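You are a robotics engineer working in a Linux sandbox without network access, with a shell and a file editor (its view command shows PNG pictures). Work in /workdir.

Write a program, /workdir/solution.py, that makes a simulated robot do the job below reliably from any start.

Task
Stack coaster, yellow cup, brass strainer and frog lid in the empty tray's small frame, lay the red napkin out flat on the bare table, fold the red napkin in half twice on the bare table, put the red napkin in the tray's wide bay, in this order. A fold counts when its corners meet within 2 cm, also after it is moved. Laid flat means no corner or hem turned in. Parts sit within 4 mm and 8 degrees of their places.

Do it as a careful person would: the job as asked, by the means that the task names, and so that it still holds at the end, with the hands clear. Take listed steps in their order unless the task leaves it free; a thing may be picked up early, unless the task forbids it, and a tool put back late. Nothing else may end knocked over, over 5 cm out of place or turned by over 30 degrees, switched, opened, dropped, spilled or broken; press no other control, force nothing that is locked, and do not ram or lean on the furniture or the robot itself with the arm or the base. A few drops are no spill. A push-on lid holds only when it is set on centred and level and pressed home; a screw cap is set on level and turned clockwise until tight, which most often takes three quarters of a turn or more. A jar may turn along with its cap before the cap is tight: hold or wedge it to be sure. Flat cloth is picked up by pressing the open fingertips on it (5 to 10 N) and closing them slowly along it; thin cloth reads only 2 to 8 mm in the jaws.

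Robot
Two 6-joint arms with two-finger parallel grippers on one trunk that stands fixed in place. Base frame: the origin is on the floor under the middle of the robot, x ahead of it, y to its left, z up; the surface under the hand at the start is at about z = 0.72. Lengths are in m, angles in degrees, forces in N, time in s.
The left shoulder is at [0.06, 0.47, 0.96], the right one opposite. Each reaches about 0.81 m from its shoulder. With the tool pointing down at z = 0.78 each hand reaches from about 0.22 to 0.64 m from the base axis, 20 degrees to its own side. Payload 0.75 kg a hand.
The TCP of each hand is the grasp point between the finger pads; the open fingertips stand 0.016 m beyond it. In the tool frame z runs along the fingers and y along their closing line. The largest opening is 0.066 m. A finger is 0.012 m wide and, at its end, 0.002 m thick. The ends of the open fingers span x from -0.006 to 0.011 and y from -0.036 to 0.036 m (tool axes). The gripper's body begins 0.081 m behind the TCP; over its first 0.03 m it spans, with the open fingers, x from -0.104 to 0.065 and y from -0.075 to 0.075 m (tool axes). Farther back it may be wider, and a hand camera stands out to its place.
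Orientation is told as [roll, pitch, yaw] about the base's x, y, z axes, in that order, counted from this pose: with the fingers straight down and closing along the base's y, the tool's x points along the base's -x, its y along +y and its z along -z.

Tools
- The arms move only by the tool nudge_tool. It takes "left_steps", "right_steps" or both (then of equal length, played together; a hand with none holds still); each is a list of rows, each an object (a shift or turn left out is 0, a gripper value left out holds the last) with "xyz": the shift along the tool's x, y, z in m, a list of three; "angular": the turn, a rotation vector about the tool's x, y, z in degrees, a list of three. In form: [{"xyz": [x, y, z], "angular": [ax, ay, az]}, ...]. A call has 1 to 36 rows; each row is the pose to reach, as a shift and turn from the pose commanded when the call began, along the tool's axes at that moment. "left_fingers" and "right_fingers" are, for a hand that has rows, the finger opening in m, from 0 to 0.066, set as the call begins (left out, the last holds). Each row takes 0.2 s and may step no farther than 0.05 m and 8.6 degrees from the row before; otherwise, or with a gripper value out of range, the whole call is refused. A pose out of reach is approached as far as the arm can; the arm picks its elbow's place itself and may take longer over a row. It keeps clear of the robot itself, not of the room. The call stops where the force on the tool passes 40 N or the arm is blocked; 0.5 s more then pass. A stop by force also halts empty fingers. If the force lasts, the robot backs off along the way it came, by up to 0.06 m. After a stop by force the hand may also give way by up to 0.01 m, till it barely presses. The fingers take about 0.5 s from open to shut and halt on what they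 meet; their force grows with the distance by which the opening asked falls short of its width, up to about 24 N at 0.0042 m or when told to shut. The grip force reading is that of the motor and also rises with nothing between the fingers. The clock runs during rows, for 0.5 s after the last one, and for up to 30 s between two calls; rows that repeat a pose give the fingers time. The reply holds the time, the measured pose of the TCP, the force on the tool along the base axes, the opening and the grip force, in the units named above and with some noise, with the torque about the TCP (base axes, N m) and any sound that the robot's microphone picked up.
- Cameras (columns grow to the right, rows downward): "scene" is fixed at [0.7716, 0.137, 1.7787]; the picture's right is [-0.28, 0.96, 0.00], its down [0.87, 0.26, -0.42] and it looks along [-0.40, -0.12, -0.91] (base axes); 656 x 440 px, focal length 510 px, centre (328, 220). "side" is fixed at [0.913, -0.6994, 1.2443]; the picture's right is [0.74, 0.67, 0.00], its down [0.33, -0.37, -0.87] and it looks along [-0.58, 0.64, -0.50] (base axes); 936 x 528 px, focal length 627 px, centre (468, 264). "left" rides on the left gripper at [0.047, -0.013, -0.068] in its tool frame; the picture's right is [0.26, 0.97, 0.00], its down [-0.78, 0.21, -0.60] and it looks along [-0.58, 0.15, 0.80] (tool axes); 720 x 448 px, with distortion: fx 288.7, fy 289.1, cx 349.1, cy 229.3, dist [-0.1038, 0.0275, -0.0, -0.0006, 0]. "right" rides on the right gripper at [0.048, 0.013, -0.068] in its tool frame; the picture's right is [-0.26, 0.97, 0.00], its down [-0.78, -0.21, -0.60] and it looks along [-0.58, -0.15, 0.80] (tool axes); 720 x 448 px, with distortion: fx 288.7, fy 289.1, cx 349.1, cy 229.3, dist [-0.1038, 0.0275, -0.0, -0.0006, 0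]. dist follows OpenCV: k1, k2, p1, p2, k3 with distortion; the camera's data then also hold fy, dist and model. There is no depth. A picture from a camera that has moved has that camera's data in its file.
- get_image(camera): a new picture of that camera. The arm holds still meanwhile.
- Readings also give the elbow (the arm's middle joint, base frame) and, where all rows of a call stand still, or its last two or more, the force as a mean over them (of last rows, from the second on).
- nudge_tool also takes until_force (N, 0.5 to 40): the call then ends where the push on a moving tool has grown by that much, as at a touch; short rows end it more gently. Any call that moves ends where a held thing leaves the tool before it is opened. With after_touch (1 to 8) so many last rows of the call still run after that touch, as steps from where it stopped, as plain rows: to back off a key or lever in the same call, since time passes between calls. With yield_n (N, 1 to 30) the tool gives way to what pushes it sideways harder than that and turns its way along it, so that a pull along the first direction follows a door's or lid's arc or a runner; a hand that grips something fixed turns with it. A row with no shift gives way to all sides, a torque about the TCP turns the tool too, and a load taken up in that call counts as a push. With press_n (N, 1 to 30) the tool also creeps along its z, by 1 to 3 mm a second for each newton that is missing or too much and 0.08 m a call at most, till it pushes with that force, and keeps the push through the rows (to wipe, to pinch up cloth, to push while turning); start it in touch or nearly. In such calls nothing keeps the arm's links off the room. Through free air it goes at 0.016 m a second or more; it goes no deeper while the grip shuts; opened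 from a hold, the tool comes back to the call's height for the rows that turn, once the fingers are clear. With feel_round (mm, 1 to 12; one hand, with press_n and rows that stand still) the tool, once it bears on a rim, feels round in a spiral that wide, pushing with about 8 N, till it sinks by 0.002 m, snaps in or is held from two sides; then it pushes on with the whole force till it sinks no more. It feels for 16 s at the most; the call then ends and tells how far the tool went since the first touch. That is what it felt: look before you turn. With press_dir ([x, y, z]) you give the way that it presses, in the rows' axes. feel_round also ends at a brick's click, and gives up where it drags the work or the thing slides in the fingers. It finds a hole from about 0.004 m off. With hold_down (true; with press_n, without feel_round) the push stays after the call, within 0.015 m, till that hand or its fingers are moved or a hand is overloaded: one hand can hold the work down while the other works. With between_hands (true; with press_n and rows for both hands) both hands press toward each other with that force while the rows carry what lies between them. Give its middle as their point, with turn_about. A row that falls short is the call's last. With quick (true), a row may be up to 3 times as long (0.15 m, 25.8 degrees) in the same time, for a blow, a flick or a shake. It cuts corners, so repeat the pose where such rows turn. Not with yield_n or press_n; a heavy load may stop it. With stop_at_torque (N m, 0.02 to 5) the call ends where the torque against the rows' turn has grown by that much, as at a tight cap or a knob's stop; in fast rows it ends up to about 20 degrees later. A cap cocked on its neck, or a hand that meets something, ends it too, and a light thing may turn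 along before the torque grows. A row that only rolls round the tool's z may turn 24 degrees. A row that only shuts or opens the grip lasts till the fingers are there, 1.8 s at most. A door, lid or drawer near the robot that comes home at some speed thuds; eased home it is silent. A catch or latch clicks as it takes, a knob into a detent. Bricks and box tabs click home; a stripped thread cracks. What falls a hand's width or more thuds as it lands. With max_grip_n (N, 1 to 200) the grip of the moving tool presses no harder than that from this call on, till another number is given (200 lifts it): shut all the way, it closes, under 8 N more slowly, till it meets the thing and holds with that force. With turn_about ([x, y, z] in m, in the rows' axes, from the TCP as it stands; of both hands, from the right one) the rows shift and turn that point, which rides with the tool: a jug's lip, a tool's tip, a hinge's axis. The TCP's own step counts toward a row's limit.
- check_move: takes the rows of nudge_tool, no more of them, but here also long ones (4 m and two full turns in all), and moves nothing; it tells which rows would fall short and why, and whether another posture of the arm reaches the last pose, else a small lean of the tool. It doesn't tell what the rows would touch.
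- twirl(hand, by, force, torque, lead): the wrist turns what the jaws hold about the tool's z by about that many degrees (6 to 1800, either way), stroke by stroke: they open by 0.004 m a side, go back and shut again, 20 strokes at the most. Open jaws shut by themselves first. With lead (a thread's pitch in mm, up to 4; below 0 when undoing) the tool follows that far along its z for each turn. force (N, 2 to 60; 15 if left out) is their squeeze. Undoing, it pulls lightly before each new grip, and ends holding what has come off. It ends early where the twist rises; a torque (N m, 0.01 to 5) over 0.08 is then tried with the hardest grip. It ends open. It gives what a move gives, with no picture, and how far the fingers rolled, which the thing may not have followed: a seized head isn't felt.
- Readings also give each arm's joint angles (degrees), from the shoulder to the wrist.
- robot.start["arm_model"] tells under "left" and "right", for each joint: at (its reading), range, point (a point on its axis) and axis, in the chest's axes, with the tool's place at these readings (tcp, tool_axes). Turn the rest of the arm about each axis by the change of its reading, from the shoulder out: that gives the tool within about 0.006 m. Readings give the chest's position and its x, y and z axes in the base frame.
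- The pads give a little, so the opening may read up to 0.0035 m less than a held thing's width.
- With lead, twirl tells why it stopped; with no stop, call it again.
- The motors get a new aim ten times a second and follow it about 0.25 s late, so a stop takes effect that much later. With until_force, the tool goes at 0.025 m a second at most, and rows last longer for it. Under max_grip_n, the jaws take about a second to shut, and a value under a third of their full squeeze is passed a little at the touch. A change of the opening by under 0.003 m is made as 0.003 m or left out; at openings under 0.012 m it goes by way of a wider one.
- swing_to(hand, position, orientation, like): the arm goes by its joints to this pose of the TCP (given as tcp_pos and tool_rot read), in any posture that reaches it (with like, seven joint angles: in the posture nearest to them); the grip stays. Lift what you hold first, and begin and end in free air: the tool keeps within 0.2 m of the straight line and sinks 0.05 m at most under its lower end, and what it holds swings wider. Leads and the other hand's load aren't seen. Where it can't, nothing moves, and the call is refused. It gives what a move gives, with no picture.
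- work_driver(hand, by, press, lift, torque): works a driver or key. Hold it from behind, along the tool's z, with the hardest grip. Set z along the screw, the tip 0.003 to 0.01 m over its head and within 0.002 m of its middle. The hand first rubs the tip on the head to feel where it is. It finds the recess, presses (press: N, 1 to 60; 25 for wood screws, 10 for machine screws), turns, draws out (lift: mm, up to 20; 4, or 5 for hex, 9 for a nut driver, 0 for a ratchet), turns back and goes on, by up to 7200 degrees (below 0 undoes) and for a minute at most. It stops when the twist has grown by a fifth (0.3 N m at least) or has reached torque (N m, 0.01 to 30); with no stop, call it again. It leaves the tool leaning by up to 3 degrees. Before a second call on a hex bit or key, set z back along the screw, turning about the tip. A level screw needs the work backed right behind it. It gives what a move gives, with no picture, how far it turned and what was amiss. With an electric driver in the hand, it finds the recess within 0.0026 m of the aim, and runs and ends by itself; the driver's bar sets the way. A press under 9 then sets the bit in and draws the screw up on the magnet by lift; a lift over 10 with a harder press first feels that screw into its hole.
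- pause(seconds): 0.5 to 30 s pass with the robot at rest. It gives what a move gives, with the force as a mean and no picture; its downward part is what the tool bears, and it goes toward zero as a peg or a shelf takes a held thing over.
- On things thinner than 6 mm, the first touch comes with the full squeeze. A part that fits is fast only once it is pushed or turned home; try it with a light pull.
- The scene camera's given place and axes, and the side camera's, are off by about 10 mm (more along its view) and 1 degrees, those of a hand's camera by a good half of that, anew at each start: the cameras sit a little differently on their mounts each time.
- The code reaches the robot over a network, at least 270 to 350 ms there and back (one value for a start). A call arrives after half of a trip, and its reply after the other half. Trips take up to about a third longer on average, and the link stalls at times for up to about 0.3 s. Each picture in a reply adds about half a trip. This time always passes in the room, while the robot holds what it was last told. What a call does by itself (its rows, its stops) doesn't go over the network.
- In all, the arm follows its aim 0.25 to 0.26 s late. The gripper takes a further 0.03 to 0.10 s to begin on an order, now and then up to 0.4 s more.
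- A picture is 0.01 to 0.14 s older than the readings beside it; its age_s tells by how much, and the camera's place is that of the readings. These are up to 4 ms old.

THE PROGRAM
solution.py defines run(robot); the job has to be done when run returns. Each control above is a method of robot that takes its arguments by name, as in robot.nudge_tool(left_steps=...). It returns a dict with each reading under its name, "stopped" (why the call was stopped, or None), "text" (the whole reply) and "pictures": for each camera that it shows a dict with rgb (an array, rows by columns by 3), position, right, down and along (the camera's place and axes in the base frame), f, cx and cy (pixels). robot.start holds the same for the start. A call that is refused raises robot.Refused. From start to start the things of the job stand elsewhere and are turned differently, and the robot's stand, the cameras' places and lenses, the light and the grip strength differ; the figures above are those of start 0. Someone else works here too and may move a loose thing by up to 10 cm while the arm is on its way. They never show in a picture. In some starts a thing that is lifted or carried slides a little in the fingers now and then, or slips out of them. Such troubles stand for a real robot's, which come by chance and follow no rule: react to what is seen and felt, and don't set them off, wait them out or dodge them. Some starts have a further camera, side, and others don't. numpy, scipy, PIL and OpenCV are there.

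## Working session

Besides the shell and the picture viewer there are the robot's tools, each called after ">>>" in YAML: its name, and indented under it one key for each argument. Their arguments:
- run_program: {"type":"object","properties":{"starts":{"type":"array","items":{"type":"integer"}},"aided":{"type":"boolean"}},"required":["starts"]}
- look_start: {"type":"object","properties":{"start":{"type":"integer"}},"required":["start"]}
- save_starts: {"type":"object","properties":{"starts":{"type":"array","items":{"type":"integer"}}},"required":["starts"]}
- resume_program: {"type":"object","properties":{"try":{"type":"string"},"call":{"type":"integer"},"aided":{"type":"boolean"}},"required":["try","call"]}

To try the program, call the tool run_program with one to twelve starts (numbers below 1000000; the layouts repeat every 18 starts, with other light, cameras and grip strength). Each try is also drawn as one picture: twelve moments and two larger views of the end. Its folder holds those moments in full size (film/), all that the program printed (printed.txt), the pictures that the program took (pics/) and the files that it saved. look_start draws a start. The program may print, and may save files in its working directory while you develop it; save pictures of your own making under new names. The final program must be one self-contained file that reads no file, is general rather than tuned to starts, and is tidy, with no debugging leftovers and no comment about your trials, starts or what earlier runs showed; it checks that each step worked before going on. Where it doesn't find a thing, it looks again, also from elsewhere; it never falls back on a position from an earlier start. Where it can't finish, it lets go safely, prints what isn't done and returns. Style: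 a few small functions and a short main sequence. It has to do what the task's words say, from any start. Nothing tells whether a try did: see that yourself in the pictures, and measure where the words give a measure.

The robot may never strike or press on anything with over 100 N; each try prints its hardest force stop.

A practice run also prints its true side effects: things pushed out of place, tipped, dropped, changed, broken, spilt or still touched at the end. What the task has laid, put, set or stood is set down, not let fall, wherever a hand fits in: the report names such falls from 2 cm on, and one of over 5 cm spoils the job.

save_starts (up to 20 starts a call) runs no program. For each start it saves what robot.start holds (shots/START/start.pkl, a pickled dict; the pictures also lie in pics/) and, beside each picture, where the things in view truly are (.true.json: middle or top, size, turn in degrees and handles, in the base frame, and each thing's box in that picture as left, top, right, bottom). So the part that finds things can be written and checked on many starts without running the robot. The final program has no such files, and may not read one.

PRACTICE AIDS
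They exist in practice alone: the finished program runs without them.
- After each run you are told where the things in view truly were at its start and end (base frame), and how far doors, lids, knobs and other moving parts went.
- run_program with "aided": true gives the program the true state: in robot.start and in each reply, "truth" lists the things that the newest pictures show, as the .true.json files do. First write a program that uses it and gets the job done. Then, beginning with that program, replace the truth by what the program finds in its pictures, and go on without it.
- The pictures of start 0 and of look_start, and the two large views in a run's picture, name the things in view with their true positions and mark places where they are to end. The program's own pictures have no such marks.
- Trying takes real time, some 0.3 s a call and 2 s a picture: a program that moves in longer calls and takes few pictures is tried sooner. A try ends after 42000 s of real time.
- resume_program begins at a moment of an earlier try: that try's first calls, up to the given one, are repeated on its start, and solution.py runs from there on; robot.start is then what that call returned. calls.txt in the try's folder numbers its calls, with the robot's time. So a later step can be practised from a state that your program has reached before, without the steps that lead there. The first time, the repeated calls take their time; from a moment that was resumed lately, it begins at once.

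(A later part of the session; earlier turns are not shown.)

```bash
cd /workdir; for r in 223_start265 223_start264 223_start269 223_start273 222_start260 223_start266 223_start274 222_start253; do echo == $r; grep 'RES' runs/$r/dev.txt | awk '/RES F1/{f=1} /RES F2/{print; f=0} f' | grep -E 'taken|far|off|F2' | sed -e 's/RES *//' -e "s/\['hd[^]]*\]//" -e 's/, /,/g' | cut -c1-170; done
```

```text
== 223_start265
taken True [0.002,0.0018] [[-27,1,-5],[-27,-4,-15]] [35,23,99,35]
far [433,105] c [[-24,12,4],[-17,7,14],[-240,17,80],[-250,17,82]] tips [[-238,128,73],[-235,42,72]]  [0.0018,0.0018]
far [430,91] c [[-10,9,4],[-3,4,14],[-77,2,82],[-87,3,87]] tips [[-69,113,93],[-75,27,74]]  [0.0018,0.0018]
far [430,91] c [[-10,9,4],[-3,4,14],[-43,2,35],[-53,4,42]] tips [[-24,117,36],[-44,28,26]]  [0.0018,0.002]
far [430,91] c [[-10,9,5],[-4,4,16],[-40,-1,23],[-49,0,32]] tips [[-19,116,17],[-42,25,15]]  [0.0018,0.002]
off [424,85] [[-3,-4,4],[3,5,12],[8,-37,18],[13,-42,20]] tip [4,-49,16]
off [424,86] [[-3,-5,2],[3,5,10],[11,-18,4],[15,-26,13]] tip [2,-5,20]
F2 True 3D 33 xy 33 [[-9,6,2],[-4,16,10],[4,-7,4],[8,-15,13]]
== 223_start264
taken True [0.002,0.002] [[-24,6,-19],[-25,1,-24]] [34,21,90,35]
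far [526,76] c [[9,-4,1],[13,-11,1],[-200,33,91],[-208,33,90]] tips [[-193,134,71],[-190,57,69]]  [0.0023,0.002]
far [530,85] c [[2,0,1],[6,-7,1],[-104,8,100],[-113,8,101]] tips [[-89,109,93],[-99,29,76]]  [0.002,0.002]
far [526,87] c [[1,-3,1],[6,-9,1],[-52,3,52],[-60,3,55]] tips [[-28,102,38],[-48,18,27]]  [0.0023,0.002]
far [526,87] c [[9,1,1],[16,-4,1],[-49,7,36],[-55,6,39]] tips [[-20,107,18],[-44,23,10]]  [0.0023,0.002]
off [529,100] [[-3,-4,1],[3,3,1],[-9,-66,39],[0,-70,36]] tip [-10,-70,10]
off [529,100] [[-3,-4,1],[3,3,1],[-3,-6,3],[9,-16,5]] tip [-11,-23,19]
F2 True 3D 20 xy 19 [[-5,2,1],[1,9,1],[-5,0,3],[7,-10,5]]
== 223_start269
taken True [0.0016,0.002] [[-30,7,-17],[-31,-4,-24]] [33,23,103,35]
far [454,34] c [[0,-6,1],[10,-4,4],[-210,25,94],[-219,24,95]] tips [[-204,141,74],[-199,50,73]]  [0.0016,0.002]
far [455,42] c [[-6,-4,1],[5,-2,5],[-105,6,96],[-114,3,100]] tips [[-89,121,93],[-100,29,73]]  [0.0016,0.002]
far [455,45] c [[-10,-4,1],[4,-2,5],[-46,4,51],[-53,-1,57]] tips [[-29,122,39],[-48,27,26]]  [0.0016,0.002]
far [455,45] c [[-10,-4,1],[3,-4,5],[-39,3,38],[-46,-1,45]] tips [[-20,121,18],[-43,25,13]]  [0.0016,0.002]
off [464,38] [[-1,-6,1],[1,6,4],[-8,-32,33],[2,-37,34]] tip [-20,-45,15]
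off [465,38] [[-1,-6,1],[1,6,4],[-2,-9,2],[3,-11,7]] tip [-20,0,19]
F2 True 3D 17 xy 17 [[-1,-1,1],[0,11,4],[-2,-4,2],[2,-6,7]]
== 223_start273
taken True [0.0018,0.0018] [[-26,3,-29],[-28,-6,-27]] [32,19,98,35]
far [492,50] c [[8,7,1],[10,-2,3],[-215,40,97],[-218,36,92]] tips [[-192,143,68],[-192,59,73]]  [0.0018,0.0018]
far [491,59] c [[2,8,1],[5,0,3],[-112,5,106],[-118,2,102]] tips [[-91,110,97],[-99,26,76]]  [0.0018,0.0018]
far [491,59] c [[3,8,1],[6,0,3],[-50,4,61],[-54,-2,60]] tips [[-27,111,39],[-43,23,28]]  [0.0018,0.0018]
far [491,59] c [[3,8,1],[7,0,5],[-48,6,46],[-52,1,45]] tips [[-17,112,16],[-42,22,12]]  [0.0021,0.0018]
off [494,60] [[-4,-1,1],[4,2,2],[-4,-54,46],[7,-57,33]] tip [-5,-59,11]
off [493,62] [[-4,-2,1],[4,2,2],[9,-4,4],[13,-18,6]] tip [-3,-13,19]
F2 True 3D 23 xy 23 [[-9,4,1],[-2,8,2],[3,2,4],[8,-12,6]]
== 222_start260
taken True [0.0022,0.0019] [[-18,4,-29],[-20,-3,-32]] [33,21,106,35]
far [482,46] c [[-7,11,1],[-1,3,7],[-220,42,100],[-227,39,98]] tips [[-202,148,69],[-201,53,73]]  [0.0022,0.0019]
far [477,51] c [[-5,8,1],[2,0,5],[-107,8,107],[-114,3,108]] tips [[-89,118,94],[-97,18,75]]  [0.0022,0.0019]
far [477,54] c [[-7,8,1],[2,2,6],[-54,13,60],[-60,6,63]] tips [[-31,124,40],[-50,21,26]]  [0.0022,0.0019]
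far [477,54] c [[-13,7,1],[-4,1,7],[-46,14,48],[-52,7,50]] tips [[-18,122,16],[-43,20,14]]  [0.0022,0.0019]
off [472,47] [[-3,-4,1],[3,4,6],[-13,-32,49],[-5,-43,47]] tip [-10,-41,13]
off [472,48] [[-3,-5,1],[3,4,2],[-4,13,1],[2,8,7]] tip [-8,4,18]
F2 True 3D 18 xy 18 [[-2,-10,1],[4,-1,2],[-3,8,1],[3,3,7]]
== 223_start266
taken True [0.002,0.0022] [[-22,9,-45],[-27,-9,-17]] [33,24,102,35]
far [502,42] c [[-2,7,1],[3,-1,5],[-207,74,114],[-202,61,84]] tips [[-185,167,73],[-179,80,76]]  [0.002,0.0022]
far [499,57] c [[-3,7,1],[4,0,3],[-120,19,120],[-125,8,89]] tips [[-95,115,92],[-105,26,76]]  [0.0018,0.0022]
far [499,57] c [[-3,7,1],[6,1,3],[-49,24,73],[-61,11,44]] tips [[-27,123,40],[-43,28,26]]  [0.002,0.0022]
far [499,57] c [[-2,7,1],[7,2,5],[-47,25,61],[-59,8,34]] tips [[-19,120,19],[-42,25,14]]  [0.002,0.0022]
off [495,60] [[-3,-4,1],[3,5,5],[-20,-54,46],[1,-60,11]] tip [-24,-42,13]
off [495,60] [[-3,-4,1],[3,5,7],[-7,-6,32],[-1,-8,28]] tip [0,-16,19]
F2 True 3D 19 xy 19 [[-2,-10,1],[5,-1,3],[-1,9,1],[-3,3,10]]
== 223_start274
taken True [0.002,0.002] [[-20,5,-25],[-22,-4,-28]] [32,22,92,35]
far [493,39] c [[5,13,1],[6,-1,3],[-210,50,95],[-215,45,93]] tips [[-198,144,75],[-194,62,71]]  [0.002,0.002]
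far [491,48] c [[1,13,1],[3,0,3],[-107,14,103],[-113,8,101]] tips [[-90,104,92],[-99,26,75]]  [0.002,0.002]
far [490,50] c [[1,12,1],[4,-1,3],[-48,17,57],[-55,6,55]] tips [[-26,108,40],[-45,24,26]]  [0.002,0.002]
far [490,50] c [[2,12,1],[4,-1,4],[-44,20,44],[-50,7,43]] tips [[-18,108,17],[-41,24,13]]  [0.002,0.002]
off [476,56] [[-5,-2,1],[5,2,4],[-27,3,4],[-15,-53,31]] tip [7,-60,15]
off [477,56] [[-5,-2,1],[5,2,5],[-23,5,3],[-16,-6,8]] tip [4,-15,19]
F2 True 3D 28 xy 28 [[5,-2,1],[14,2,5],[-14,5,3],[-7,-6,8]]
== 222_start253
taken True [0.0019,0.0022] [[-23,6,-37],[-24,-6,-10]] [33,23,104,35]
far [482,31] c [[-2,6,1],[7,0,3],[-206,43,109],[-196,33,82]] tips [[-188,144,75],[-183,55,75]]  [0.0022,0.0022]
far [481,39] c [[-6,6,1],[4,0,3],[-109,18,114],[-111,10,85]] tips [[-87,117,91],[-96,30,75]]  [0.0022,0.0022]
far [480,39] c [[-5,4,1],[4,-1,3],[-50,12,69],[-58,2,41]] tips [[-28,124,40],[-45,22,27]]  [0.0019,0.0022]
far [480,39] c [[-5,4,1],[4,-1,5],[-46,13,56],[-54,2,28]] tips [[-20,123,17],[-43,23,14]]  [0.0019,0.0022]
off [478,39] [[-3,-5,1],[3,4,3],[-10,-70,41],[-3,-66,9]] tip [-5,-54,15]
off [478,39] [[-3,-5,1],[3,4,5],[4,4,26],[2,-23,18]] tip [-6,-9,20]
F2 True 3D 44 xy 36 [[-4,-3,1],[1,6,2],[5,16,1],[-2,-20,26]]
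```

```bash
cd /workdir; cat tmp/crop.py; python3 tmp/crop.py '223_start265 223_start264 222_start260 223_start266' 'far:0:right:0 far:2:right:0' 2 '(0,0,720,448)'
```

```text
import sys,re,glob
from PIL import Image,ImageDraw
import numpy as np
# crop.py 'RUN_START ...' 'event:occ:cam:off ...' cols x0,y0,x1,y1
cols=int(sys.argv[3]); box=eval(sys.argv[4]); w=1500//cols; h=w*(box[3]-box[1])//(box[2]-box[0]); I=[]
for r in sys.argv[1].split():
    d='runs/'+r.replace('_','_start'); L=open(d+'/dev.txt').read().split('\n')
    A=[l.split()[0][1:] for l in L if re.match(r'#\d+ pic',l)]; F=sorted([f for f in glob.glob(d+'/pics/*.png') if '/000_' not in f],key=lambda f:int(f.split('/')[-1].split('_')[0]))[-len(A):]
    for spec in sys.argv[2].split():
        ev,occ,cam,off=spec.split(':'); E=[i for i,l in enumerate(L) if re.match('RES +'+ev+r'\b',l)]; C=[(i,l.split()[0][1:]) for i,l in enumerate(L) if re.match(r'#\d+ pic.*'+cam,l)]
        try: k=sum(i<E[int(occ)] for i,_ in C)-1+int(off); m=Image.open(F[A.index(C[k][1])]).convert('RGB').crop(box).resize((w,h),Image.LANCZOS)
        except IndexError: m=Image.new('RGB',(w,h))
        m=Image.fromarray(((np.asarray(m)/255.)**.75*255).astype('uint8')); ImageDraw.Draw(m).text((3,3),r+' '+spec,fill=(0,255,0)); I.append(m)
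W=Image.new('RGB',(w*cols,h*-(-len(I)//cols)))
for i,m in enumerate(I): W.paste(m,(i%cols*w,i//cols*h))
W.save('tmp/v.png')Traceback (most recent call last):
  File "/workdir/tmp/crop.py", line 7, in <module>
    d='runs/'+r.replace('_','_start'); L=open(d+'/dev.txt').read().split('\n')
                                         ~~~~^^^^^^^^^^^^^^
FileNotFoundError: [Errno 2] No such file or directory: 'runs/223_startstart265/dev.txt'
```

View /workdir/tmp/v.png

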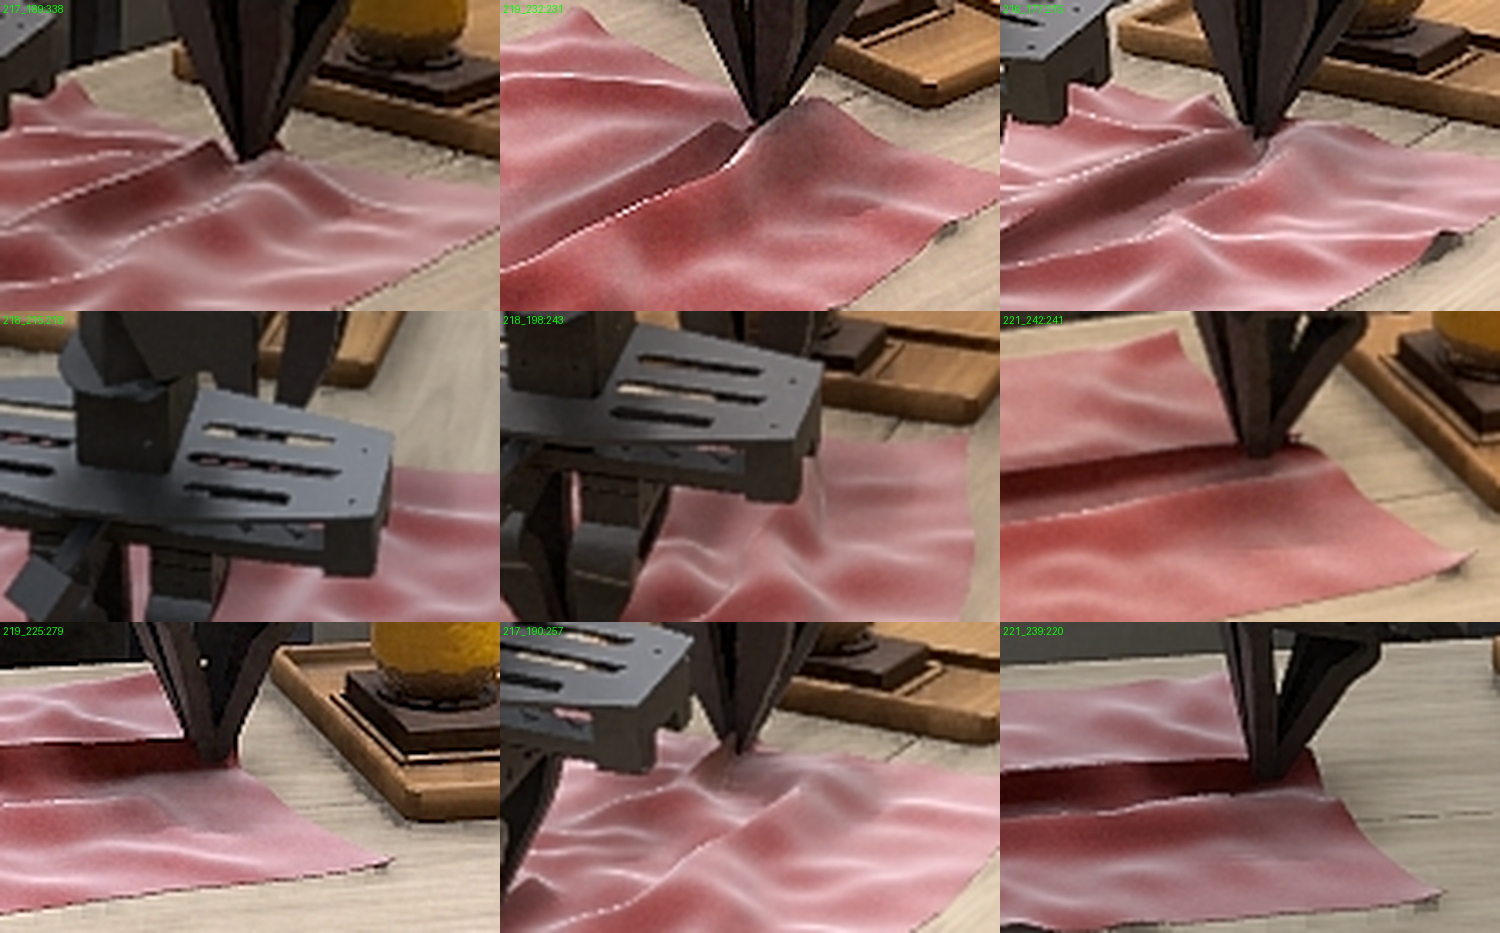

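```bash
cd /workdir; python3 tmp/crop.py '223_265 223_264 222_260 223_266' 'far:0:right:0 far:1:right:0 far:2:right:0' 3 '(100,60,620,400)'
```

```text
(no output)
```

View /workdir/tmp/v.png

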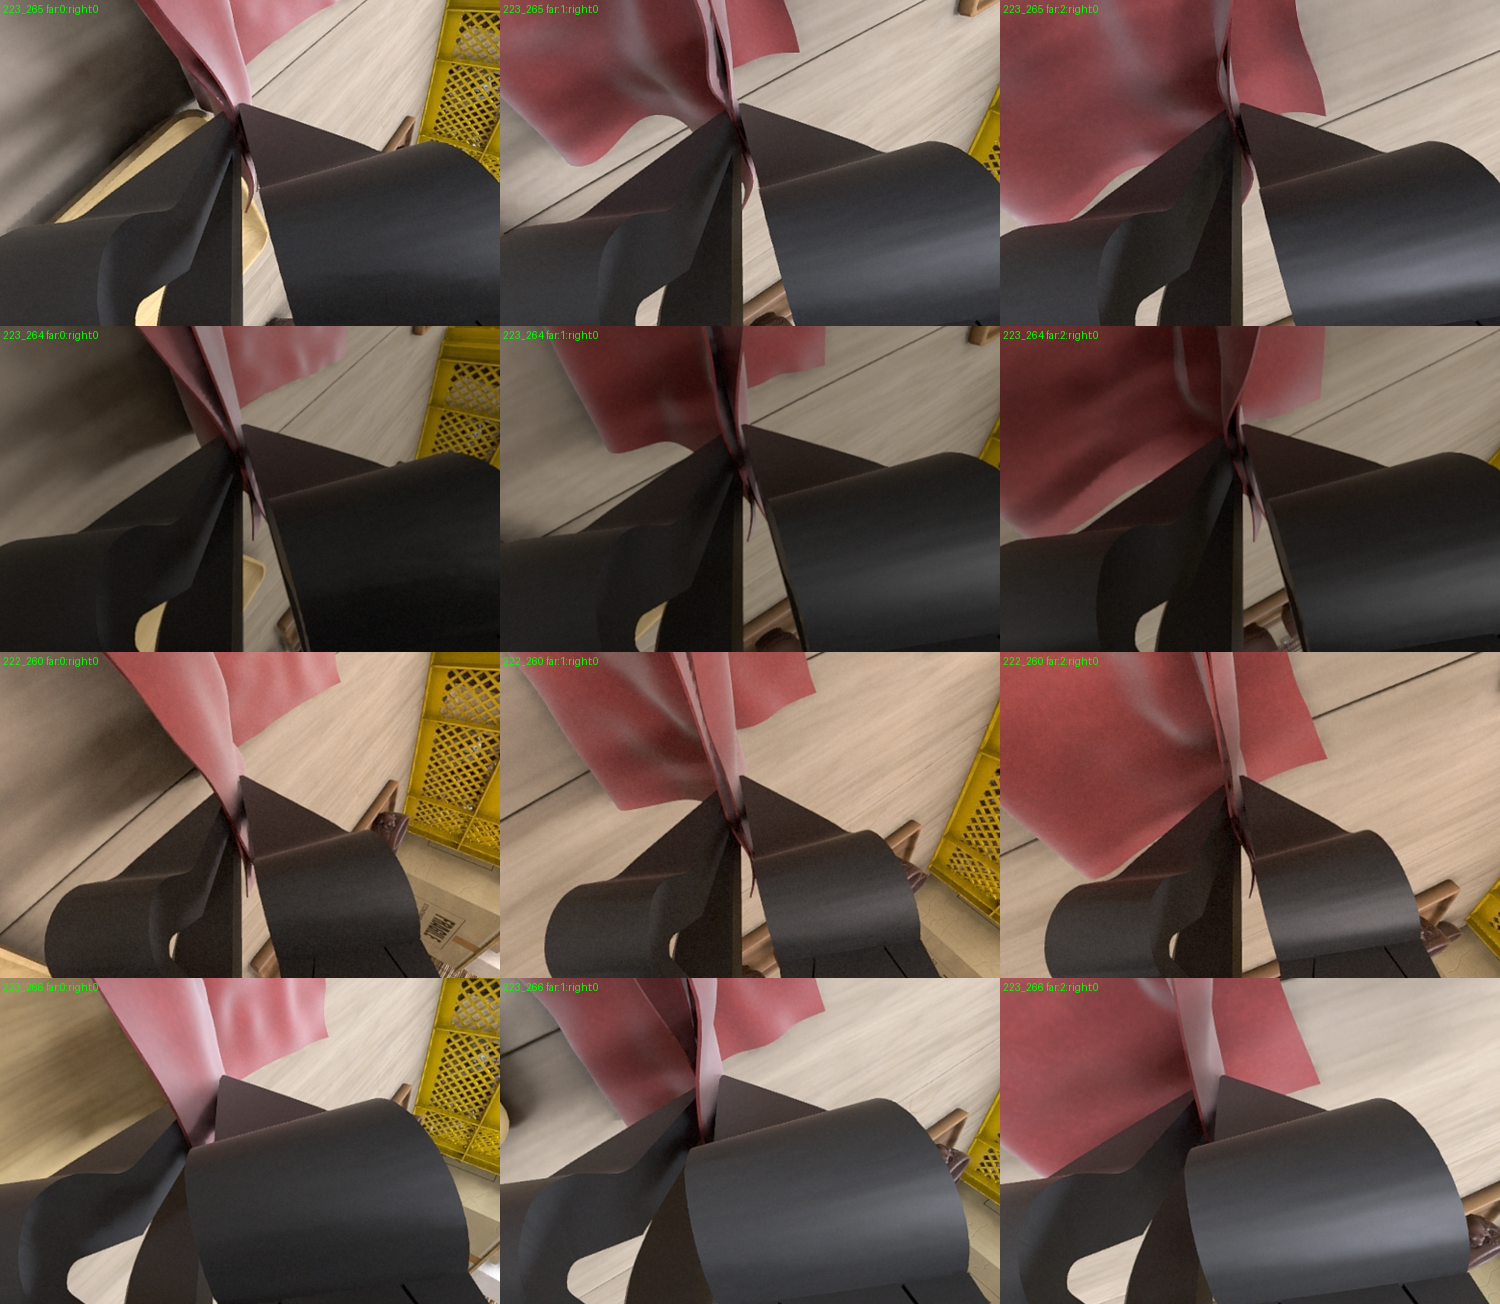

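```bash
cd /workdir; for n in 222 223; do for r in runs/${n}_*; do echo -n "${r#*start} "; grep 'RES' $r/dev.txt | awk '/RES F2/{f=1} f' | grep -E 'sight|taken' | head -2 | sed -e 's/RES *//' -e 's/, /,/g' | tr '\n' ' ' | cut -c1-200; echo; done; done | grep sight
```

```text
252 sight ([-12,1],[[21,11,1],[15,2,2],[5,4,1],[11,2,2]]) taken True [0.0023,0.0023] [[-26,27,-1],[-36,0,-5],[-32,1,-19],[-30,-1,-18]] [45,27,98,41] 
253 sight ([-13,7],[[26,7,0],[16,2,1],[5,1,1],[13,8,8]]) taken True [0.0022,0.0024] [[-26,24,-1],[-35,4,-12],[-32,5,-28],[-25,-13,-16]] [43,29,93,41] 
255 sight ([-14,3],[[12,8,1],[5,2,6],[5,16,2],[5,26,10]]) taken True [0.0027,0.002] [[-27,15,-12],[-34,0,-23],[-28,-1,-24],[-13,-5,-36]] [43,30,91,41] 
256 sight ([-8,9],[[17,6,1],[4,1,1],[8,-1,2],[7,8,2]]) taken True [0.0025,0.0025] [[-35,9,-8],[-39,7,-24],[-38,5,-20],[-31,0,-22]] [43,28,94,41] 
258 sight ([-10,4],[[10,6,1],[4,0,2],[6,5,3],[9,4,3]]) taken True [0.0025,0.0023] [[-37,13,-4],[-42,3,-12],[-38,-1,-12],[-36,-3,-9]] [41,27,93,41] 
260 sight ([-15,4],[[21,7,1],[13,1,1],[3,7,1],[6,7,7]]) taken True [0.0022,0.0022] [[-29,25,4],[-37,6,-6],[-34,0,-18],[-31,-9,-14]] [43,28,93,41] 
262 sight ([-13,1],[[-1,37,1],[6,1,5],[26,22,7]]) taken True [0.0016,0.0024] [[11,50,-13],[-24,41,-14],[3,-2,18],[18,-23,50]] [44,28,107,41] 
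263 sight ([-17,10],[[14,2,1],[2,-3,1],[3,2,2],[4,-1,7]]) taken True [0.0022,0.0022] [[-36,7,-16],[-39,10,-28],[-35,7,-28],[-36,-2,-27]] [42,28,91,41] 
264 sight ([-11,-3],[[9,5,1],[1,-1,1],[10,1,2],[16,-1,6]]) taken True [0.0026,0.002] [[-35,6,-12],[-38,8,-20],[-34,-1,-12],[-34,-7,-6]] [40,27,98,41] 
265 sight ([-7,-5],[[10,6,2],[-1,2,8],[16,0,5],[13,6,6]]) taken True [0.002,0.0013] [[-20,36,-15],[-23,35,-27],[-9,30,-20],[-36,3,-19]] [41,27,103,41] 
266 sight ([-6,-6],[[20,8,1],[12,0,3],[2,5,1],[7,8,6]]) taken True [0.0028,0.0028] [[-30,13,-4],[-34,2,-15],[-31,4,-24],[-28,-9,-17]] [40,28,96,41] 
267 sight ([-7,-11],[[2,5,5],[3,2,9],[18,9,5],[14,1,7]]) taken True [0.002,0.0023] [[-23,38,-17],[-27,34,-18],[-26,1,-6],[-31,-2,-8]] [39,26,88,41] 
268 sight ([-15,12],[[16,4,1],[9,-1,1],[5,1,1],[2,8,1]]) taken True [0.0023,0.0026] [[-27,29,-5],[-35,5,-16],[-31,6,-23],[-29,1,-26]] [43,29,95,41] 
269 sight ([-10,9],[[16,-3,1],[3,-3,3],[19,-3,2],[20,-3,9]]) taken True [0.0028,0.002] [[-43,11,0],[-49,-1,-14],[-41,-3,1],[-38,-15,2]] [41,30,88,41] 
270 sight ([-9,-7],[[11,8,1],[9,-1,2],[3,4,2],[8,3,6]]) taken True [0.0025,0.0023] [[-34,5,-9],[-43,0,-14],[-42,0,-18],[-38,-11,-17]] [41,32,91,41] 
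271 sight ([-18,-1],[[15,-1,1],[34,2,2],[5,24,1],[17,15,2]]) taken True [0.0019,0.0019] [[-29,38,-11],[-26,26,4],[-14,0,-20],[-19,0,-8]] [43,29,98,41] 
272 sight ([-6,-1],[[21,2,1],[5,-1,1],[7,-1,2],[2,6,5]]) taken True [0.0024,0.0024] [[-32,2,-7],[-31,-1,-27],[-28,-1,-25],[-27,-6,-30]] [43,27,94,41] 
273 sight ([-14,4],[[9,10,1],[3,5,2],[7,3,4],[15,3,9]]) taken True [0.0028,0.0023] [[-31,5,-10],[-35,2,-15],[-30,-2,-11],[-30,-6,-3]] [43,28,96,41] 
274 sight ([-8,4],[[14,2,1],[5,1,4],[6,22,3],[15,20,9]]) taken True [0.003,0.0023] [[-35,-1,-10],[-42,-6,-16],[-21,-4,-20],[-20,-7,-14]] [41,29,95,41] 
```

```bash
cd /workdir; for n in 222 223; do for r in runs/${n}_*; do v=$(grep 'RES P' $r/dev.txt | grep -oE "'(fm|rise2)': [0-9.]+" | tr -d "' " | sort | tr '\n' ' '); grep 'RES' $r/dev.txt | awk '/RES F2/{f=1} f' | grep -E 'pinched' | head -1 | sed -e "s/RES *pinched/$v ${r#*start}/" -e 's/, /,/g' -e 's/,-6\.[0-9]//g' -e 's/,-5\.[0-9]//g'| cut -c1-200; done; done | sort; echo; for n in 222 223; do for r in runs/${n}_*; do v=$(grep 'RES P' $r/dev.txt | grep -oE "'(fm|rise2)': [0-9.]+" | tr -d "' " | sort | tr '\n' ' '); grep 'RES' $r/dev.txt | awk '/RES F2/{f=1} !f' | grep -E 'pinched|taken' | head -2 | sed -e "s/RES *pinched/$v ${r#*start}/" -e 's/, /,/g' -e 's/\[(.*//' -e 's/RES *taken//' -e 's/hd.*>[-0-9]*//' | tr '\n' ' ' | cut -c1-200; echo; done; done | sort | grep .
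```

```text
fm:3  252 0.0063 hd-264 t21>79 [30,125,3] moved [[-3,9,1],[-4,10,1],[-3,10,0],[-4,11,0]] [(125),(126),(126),(126)]
fm:3  255 0.0027 hd90 t22>74 [32,124,5] moved [[-1,4,0],[-1,5,1],[-3,6,1],[-12,26,1]] [(123),(123),(122),(124)]
fm:3  258 0.0023 hd82 t21>66 [36,125,3] moved [[0,2,0],[0,3,-1],[0,1,0],[-4,11,2]] [(128),(127),(126),(124)]
fm:3  262 0.0061 hd88 t12>59 [28,136,2] moved [[2,4,0],[4,4,0],[10,10,-3],[25,14,-9]] [(137),(137),(136),(136)]
fm:3  266 0.0032 hd-265 t22>77 [25,118,4] moved [[-1,3,0],[-1,2,0],[-1,3,0],[-2,4,-1]] [(120),(117),(117),(118)]
fm:3  267 0.0023 hd84 t21>68 [20,103,7] moved [[1,-4,0],[1,-3,0],[1,-4,1],[-13,16,3]] [(103),(104),(104),(103)]
fm:3  269 0.002 hd83 t21>68 [42,127,5] moved [[-2,4,0],[-2,4,0],[-1,4,0],[-2,8,1]] [(129),(130),(127),(126)]
fm:3  271 0.0039 hd84 t22>68 [21,126,5] moved [[4,-1,0],[3,0,-1],[1,-2,0],[-6,17,1]] [(128),(128),(127),(126)]
fm:3  272 0.0024 hd88 t22>71 [24,120,4] moved [[6,3,0],[6,2,0],[6,3,0],[5,7,0]] [(122),(122),(121),(120)]
fm:3  273 0.0023 hd82 t23>65 [17,129,4] moved [[-1,4,0],[-2,4,0],[-5,9,0],[-10,15,3]] [(129),(129),(128),(129)]
fm:3 rise2:0.009  253 0.0024 hd83 t22>68 [29,129,8] moved [[-4,9,0],[-4,10,0],[-4,11,0],[-4,12,0]] [(129),(130),(129),(130)]
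fm:3 rise2:0.009  261 0.0 hd-269 t8>40 [45,129,6] moved [[0,5,2],[0,6,5],[5,5,-3],[-2,6,0]] [(133),(132),(131),(130)]
fm:3 rise2:0.009  264 0.002 hd85 t27>72 [28,123,7] moved [[-2,3,0],[-1,3,0],[-1,0,-1],[-5,10,2]] [(124),(124),(122),(121)]
fm:3 rise2:0.009  265 0.0013 hd87 t22>71 [29,126,9] moved [[-1,3,0],[-1,5,-1],[-6,8,0],[-15,17,-8]] [(126),(128),(127),(127)]
rise2:0.009  256 0.0025 hd-269 t22>76 [19,131,8] moved [[4,3,0],[3,4,0],[2,9,0],[2,8,0]] [(135),(135),(133),(132)]
rise2:0.009  260 0.0022 hd87 t21>71 [38,124,3] moved [[-1,5,0],[-1,5,-1],[-1,3,0],[-3,10,1]] [(125),(126),(125),(123)]
rise2:0.009  263 0.0022 hd90 t23>74 [22,129,7] moved [[-2,2,0],[-3,3,0],[-4,3,0],[-6,9,2]] [(132),(133),(130),(130)]
rise2:0.009  268 0.0026 hd85 t16>63 [28,136,4] moved [[0,5,0],[0,4,0],[-3,9,1],[-9,22,0]] [(134),(137),(136),(134)]
rise2:0.009  270 0.0023 hd-267 t21>76 [30,116,9] moved [[0,-1,0],[0,0,0],[0,0,0],[-2,4,1]] [(121),(120),(119),(117)]
rise2:0.009  274 0.0023 hd-268 t22>74 [30,128,9] moved [[5,-1,1],[-1,8,2],[0,4,-1],[-4,10,1]] [(130),(133),(130),(130)]

fm:3  252 0.0079  [-10,123,8] moved [[-4,7,-1],[-2,3,0]]   True [0.0017,0.0017] [[-32,2,-30],[-34,-3,-32]] [33,24,99,35] 
fm:3  255 0.0017  [-10,113,4] moved [[-4,5,1],[-3,4,0]]   True [0.0017,0.002] [[-25,7,-26],[-25,-8,-29]] [32,23,100,35] 
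fm:3  258 0.007  [-4,117,10] moved [[-4,5,-1],[-2,4,-1]]   True [0.0015,0.0017] [[-29,7,-27],[-33,-1,-32]] [35,24,99,35] 
fm:3  262 0.0019  [-12,120,9] moved [[-7,11,-3],[-3,5,-1]]   True [0.0018,0.0018] [[-19,6,-31],[-24,4,-4]] [32,19,96,35] 
fm:3  266 0.0044  [-4,120,7] moved [[-6,10,1],[-3,6,0]]   True [0.002,0.0022] [[-22,9,-45],[-27,-9,-17]] [33,24,102,35] 
fm:3  267 0.0023  [5,118,3] moved [[-9,16,1],[-3,3,0]]   True [0.002,0.002] [[-13,2,-10],[-29,-5,-24]] [33,24,99,35] 
fm:3  269 0.0016  [-3,123,6] moved [[-4,6,-1],[-3,5,0]]   True [0.0016,0.002] [[-30,7,-17],[-31,-4,-24]] [33,23,103,35] 
fm:3  271 0.0077  [6,106,5] moved [[-3,4,0],[-2,3,0]]   True [0.002,0.002] [[-2,2,-34],[-21,14,-18]] [36,21,104,35] 
fm:3  272 0.002  [-2,109,5] moved [[-10,13,1],[-11,12,-1]]   True [0.0016,0.002] [[-25,6,-21],[-19,0,-32]] [33,22,89,35] 
fm:3  273 0.0018  [-2,119,3] moved [[-9,13,1],[-3,4,0]]   True [0.0018,0.0018] [[-26,3,-29],[-28,-6,-27]] [32,19,98,35] 
fm:3 rise2:0.009  253 0.0022  [-2,118,9] moved [[-4,5,0],[-2,3,0]]   True [0.0019,0.0022] [[-23,6,-37],[-24,-6,-10]] [33,23,104,35] 
fm:3 rise2:0.009  261 0.0017  [-8,115,14] moved [[-4,6,-1],[-1,2,0]]   True [0.0017,0.0017] [[-31,7,-23],[-31,-6,-28]] [35,22,100,35] 
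fm:3 rise2:0.009  264 0.0023  [-6,111,8] moved [[-14,16,1],[-10,11,-1]]   True [0.002,0.002] [[-24,6,-19],[-25,1,-24]] [34,21,90,35] 
fm:3 rise2:0.009  265 0.002  [-5,117,10] moved [[-5,5,1],[-3,3,0]]   True [0.002,0.0018] [[-27,1,-5],[-27,-4,-15]] [35,23,99,35] 
fm:3 rise2:0.009  275 0.0016  [-17,101,7] moved [[-1,0,0],[0,0,-1]]   True [0.0016,0.0018] [[-23,5,-30],[-20,2,-30]] [32,23,84,35] 
rise2:0.009  256 0.0016  [-11,97,7] moved [[-4,4,1],[-4,1,0]]   True [0.0016,0.0018] [[-29,6,-20],[-23,2,-31]] [32,24,79,35] 
rise2:0.009  260 0.0022  [-1,121,9] moved [[-5,7,1],[-3,3,0]]   True [0.0022,0.0019] [[-18,4,-29],[-20,-3,-32]] [33,21,106,35] 
rise2:0.009  263 0.0019  [-17,120,12] moved [[-1,0,0],[5,-5,0]]   True [0.0019,0.0019] [[-27,4,-40],[-28,-4,-46]] [40,27,98,35] 
rise2:0.009  268 0.002  [1,119,7] moved [[-2,2,0],[-2,2,0]]   True [0.002,0.002] [[-28,6,-31],[-30,1,-39]] [36,25,101,35] 
rise2:0.009  270 0.0018  [-5,117,12] moved [[-3,3,0],[-2,2,-1]]   True [0.0016,0.0018] [[-24,7,-25],[-27,0,-26]] [33,23,103,35] 
rise2:0.009  274 0.002  [-7,112,7] moved [[-11,12,-1],[-6,4,0]]   True [0.002,0.002] [[-20,5,-25],[-22,-4,-28]] [32,22,92,35] 
```

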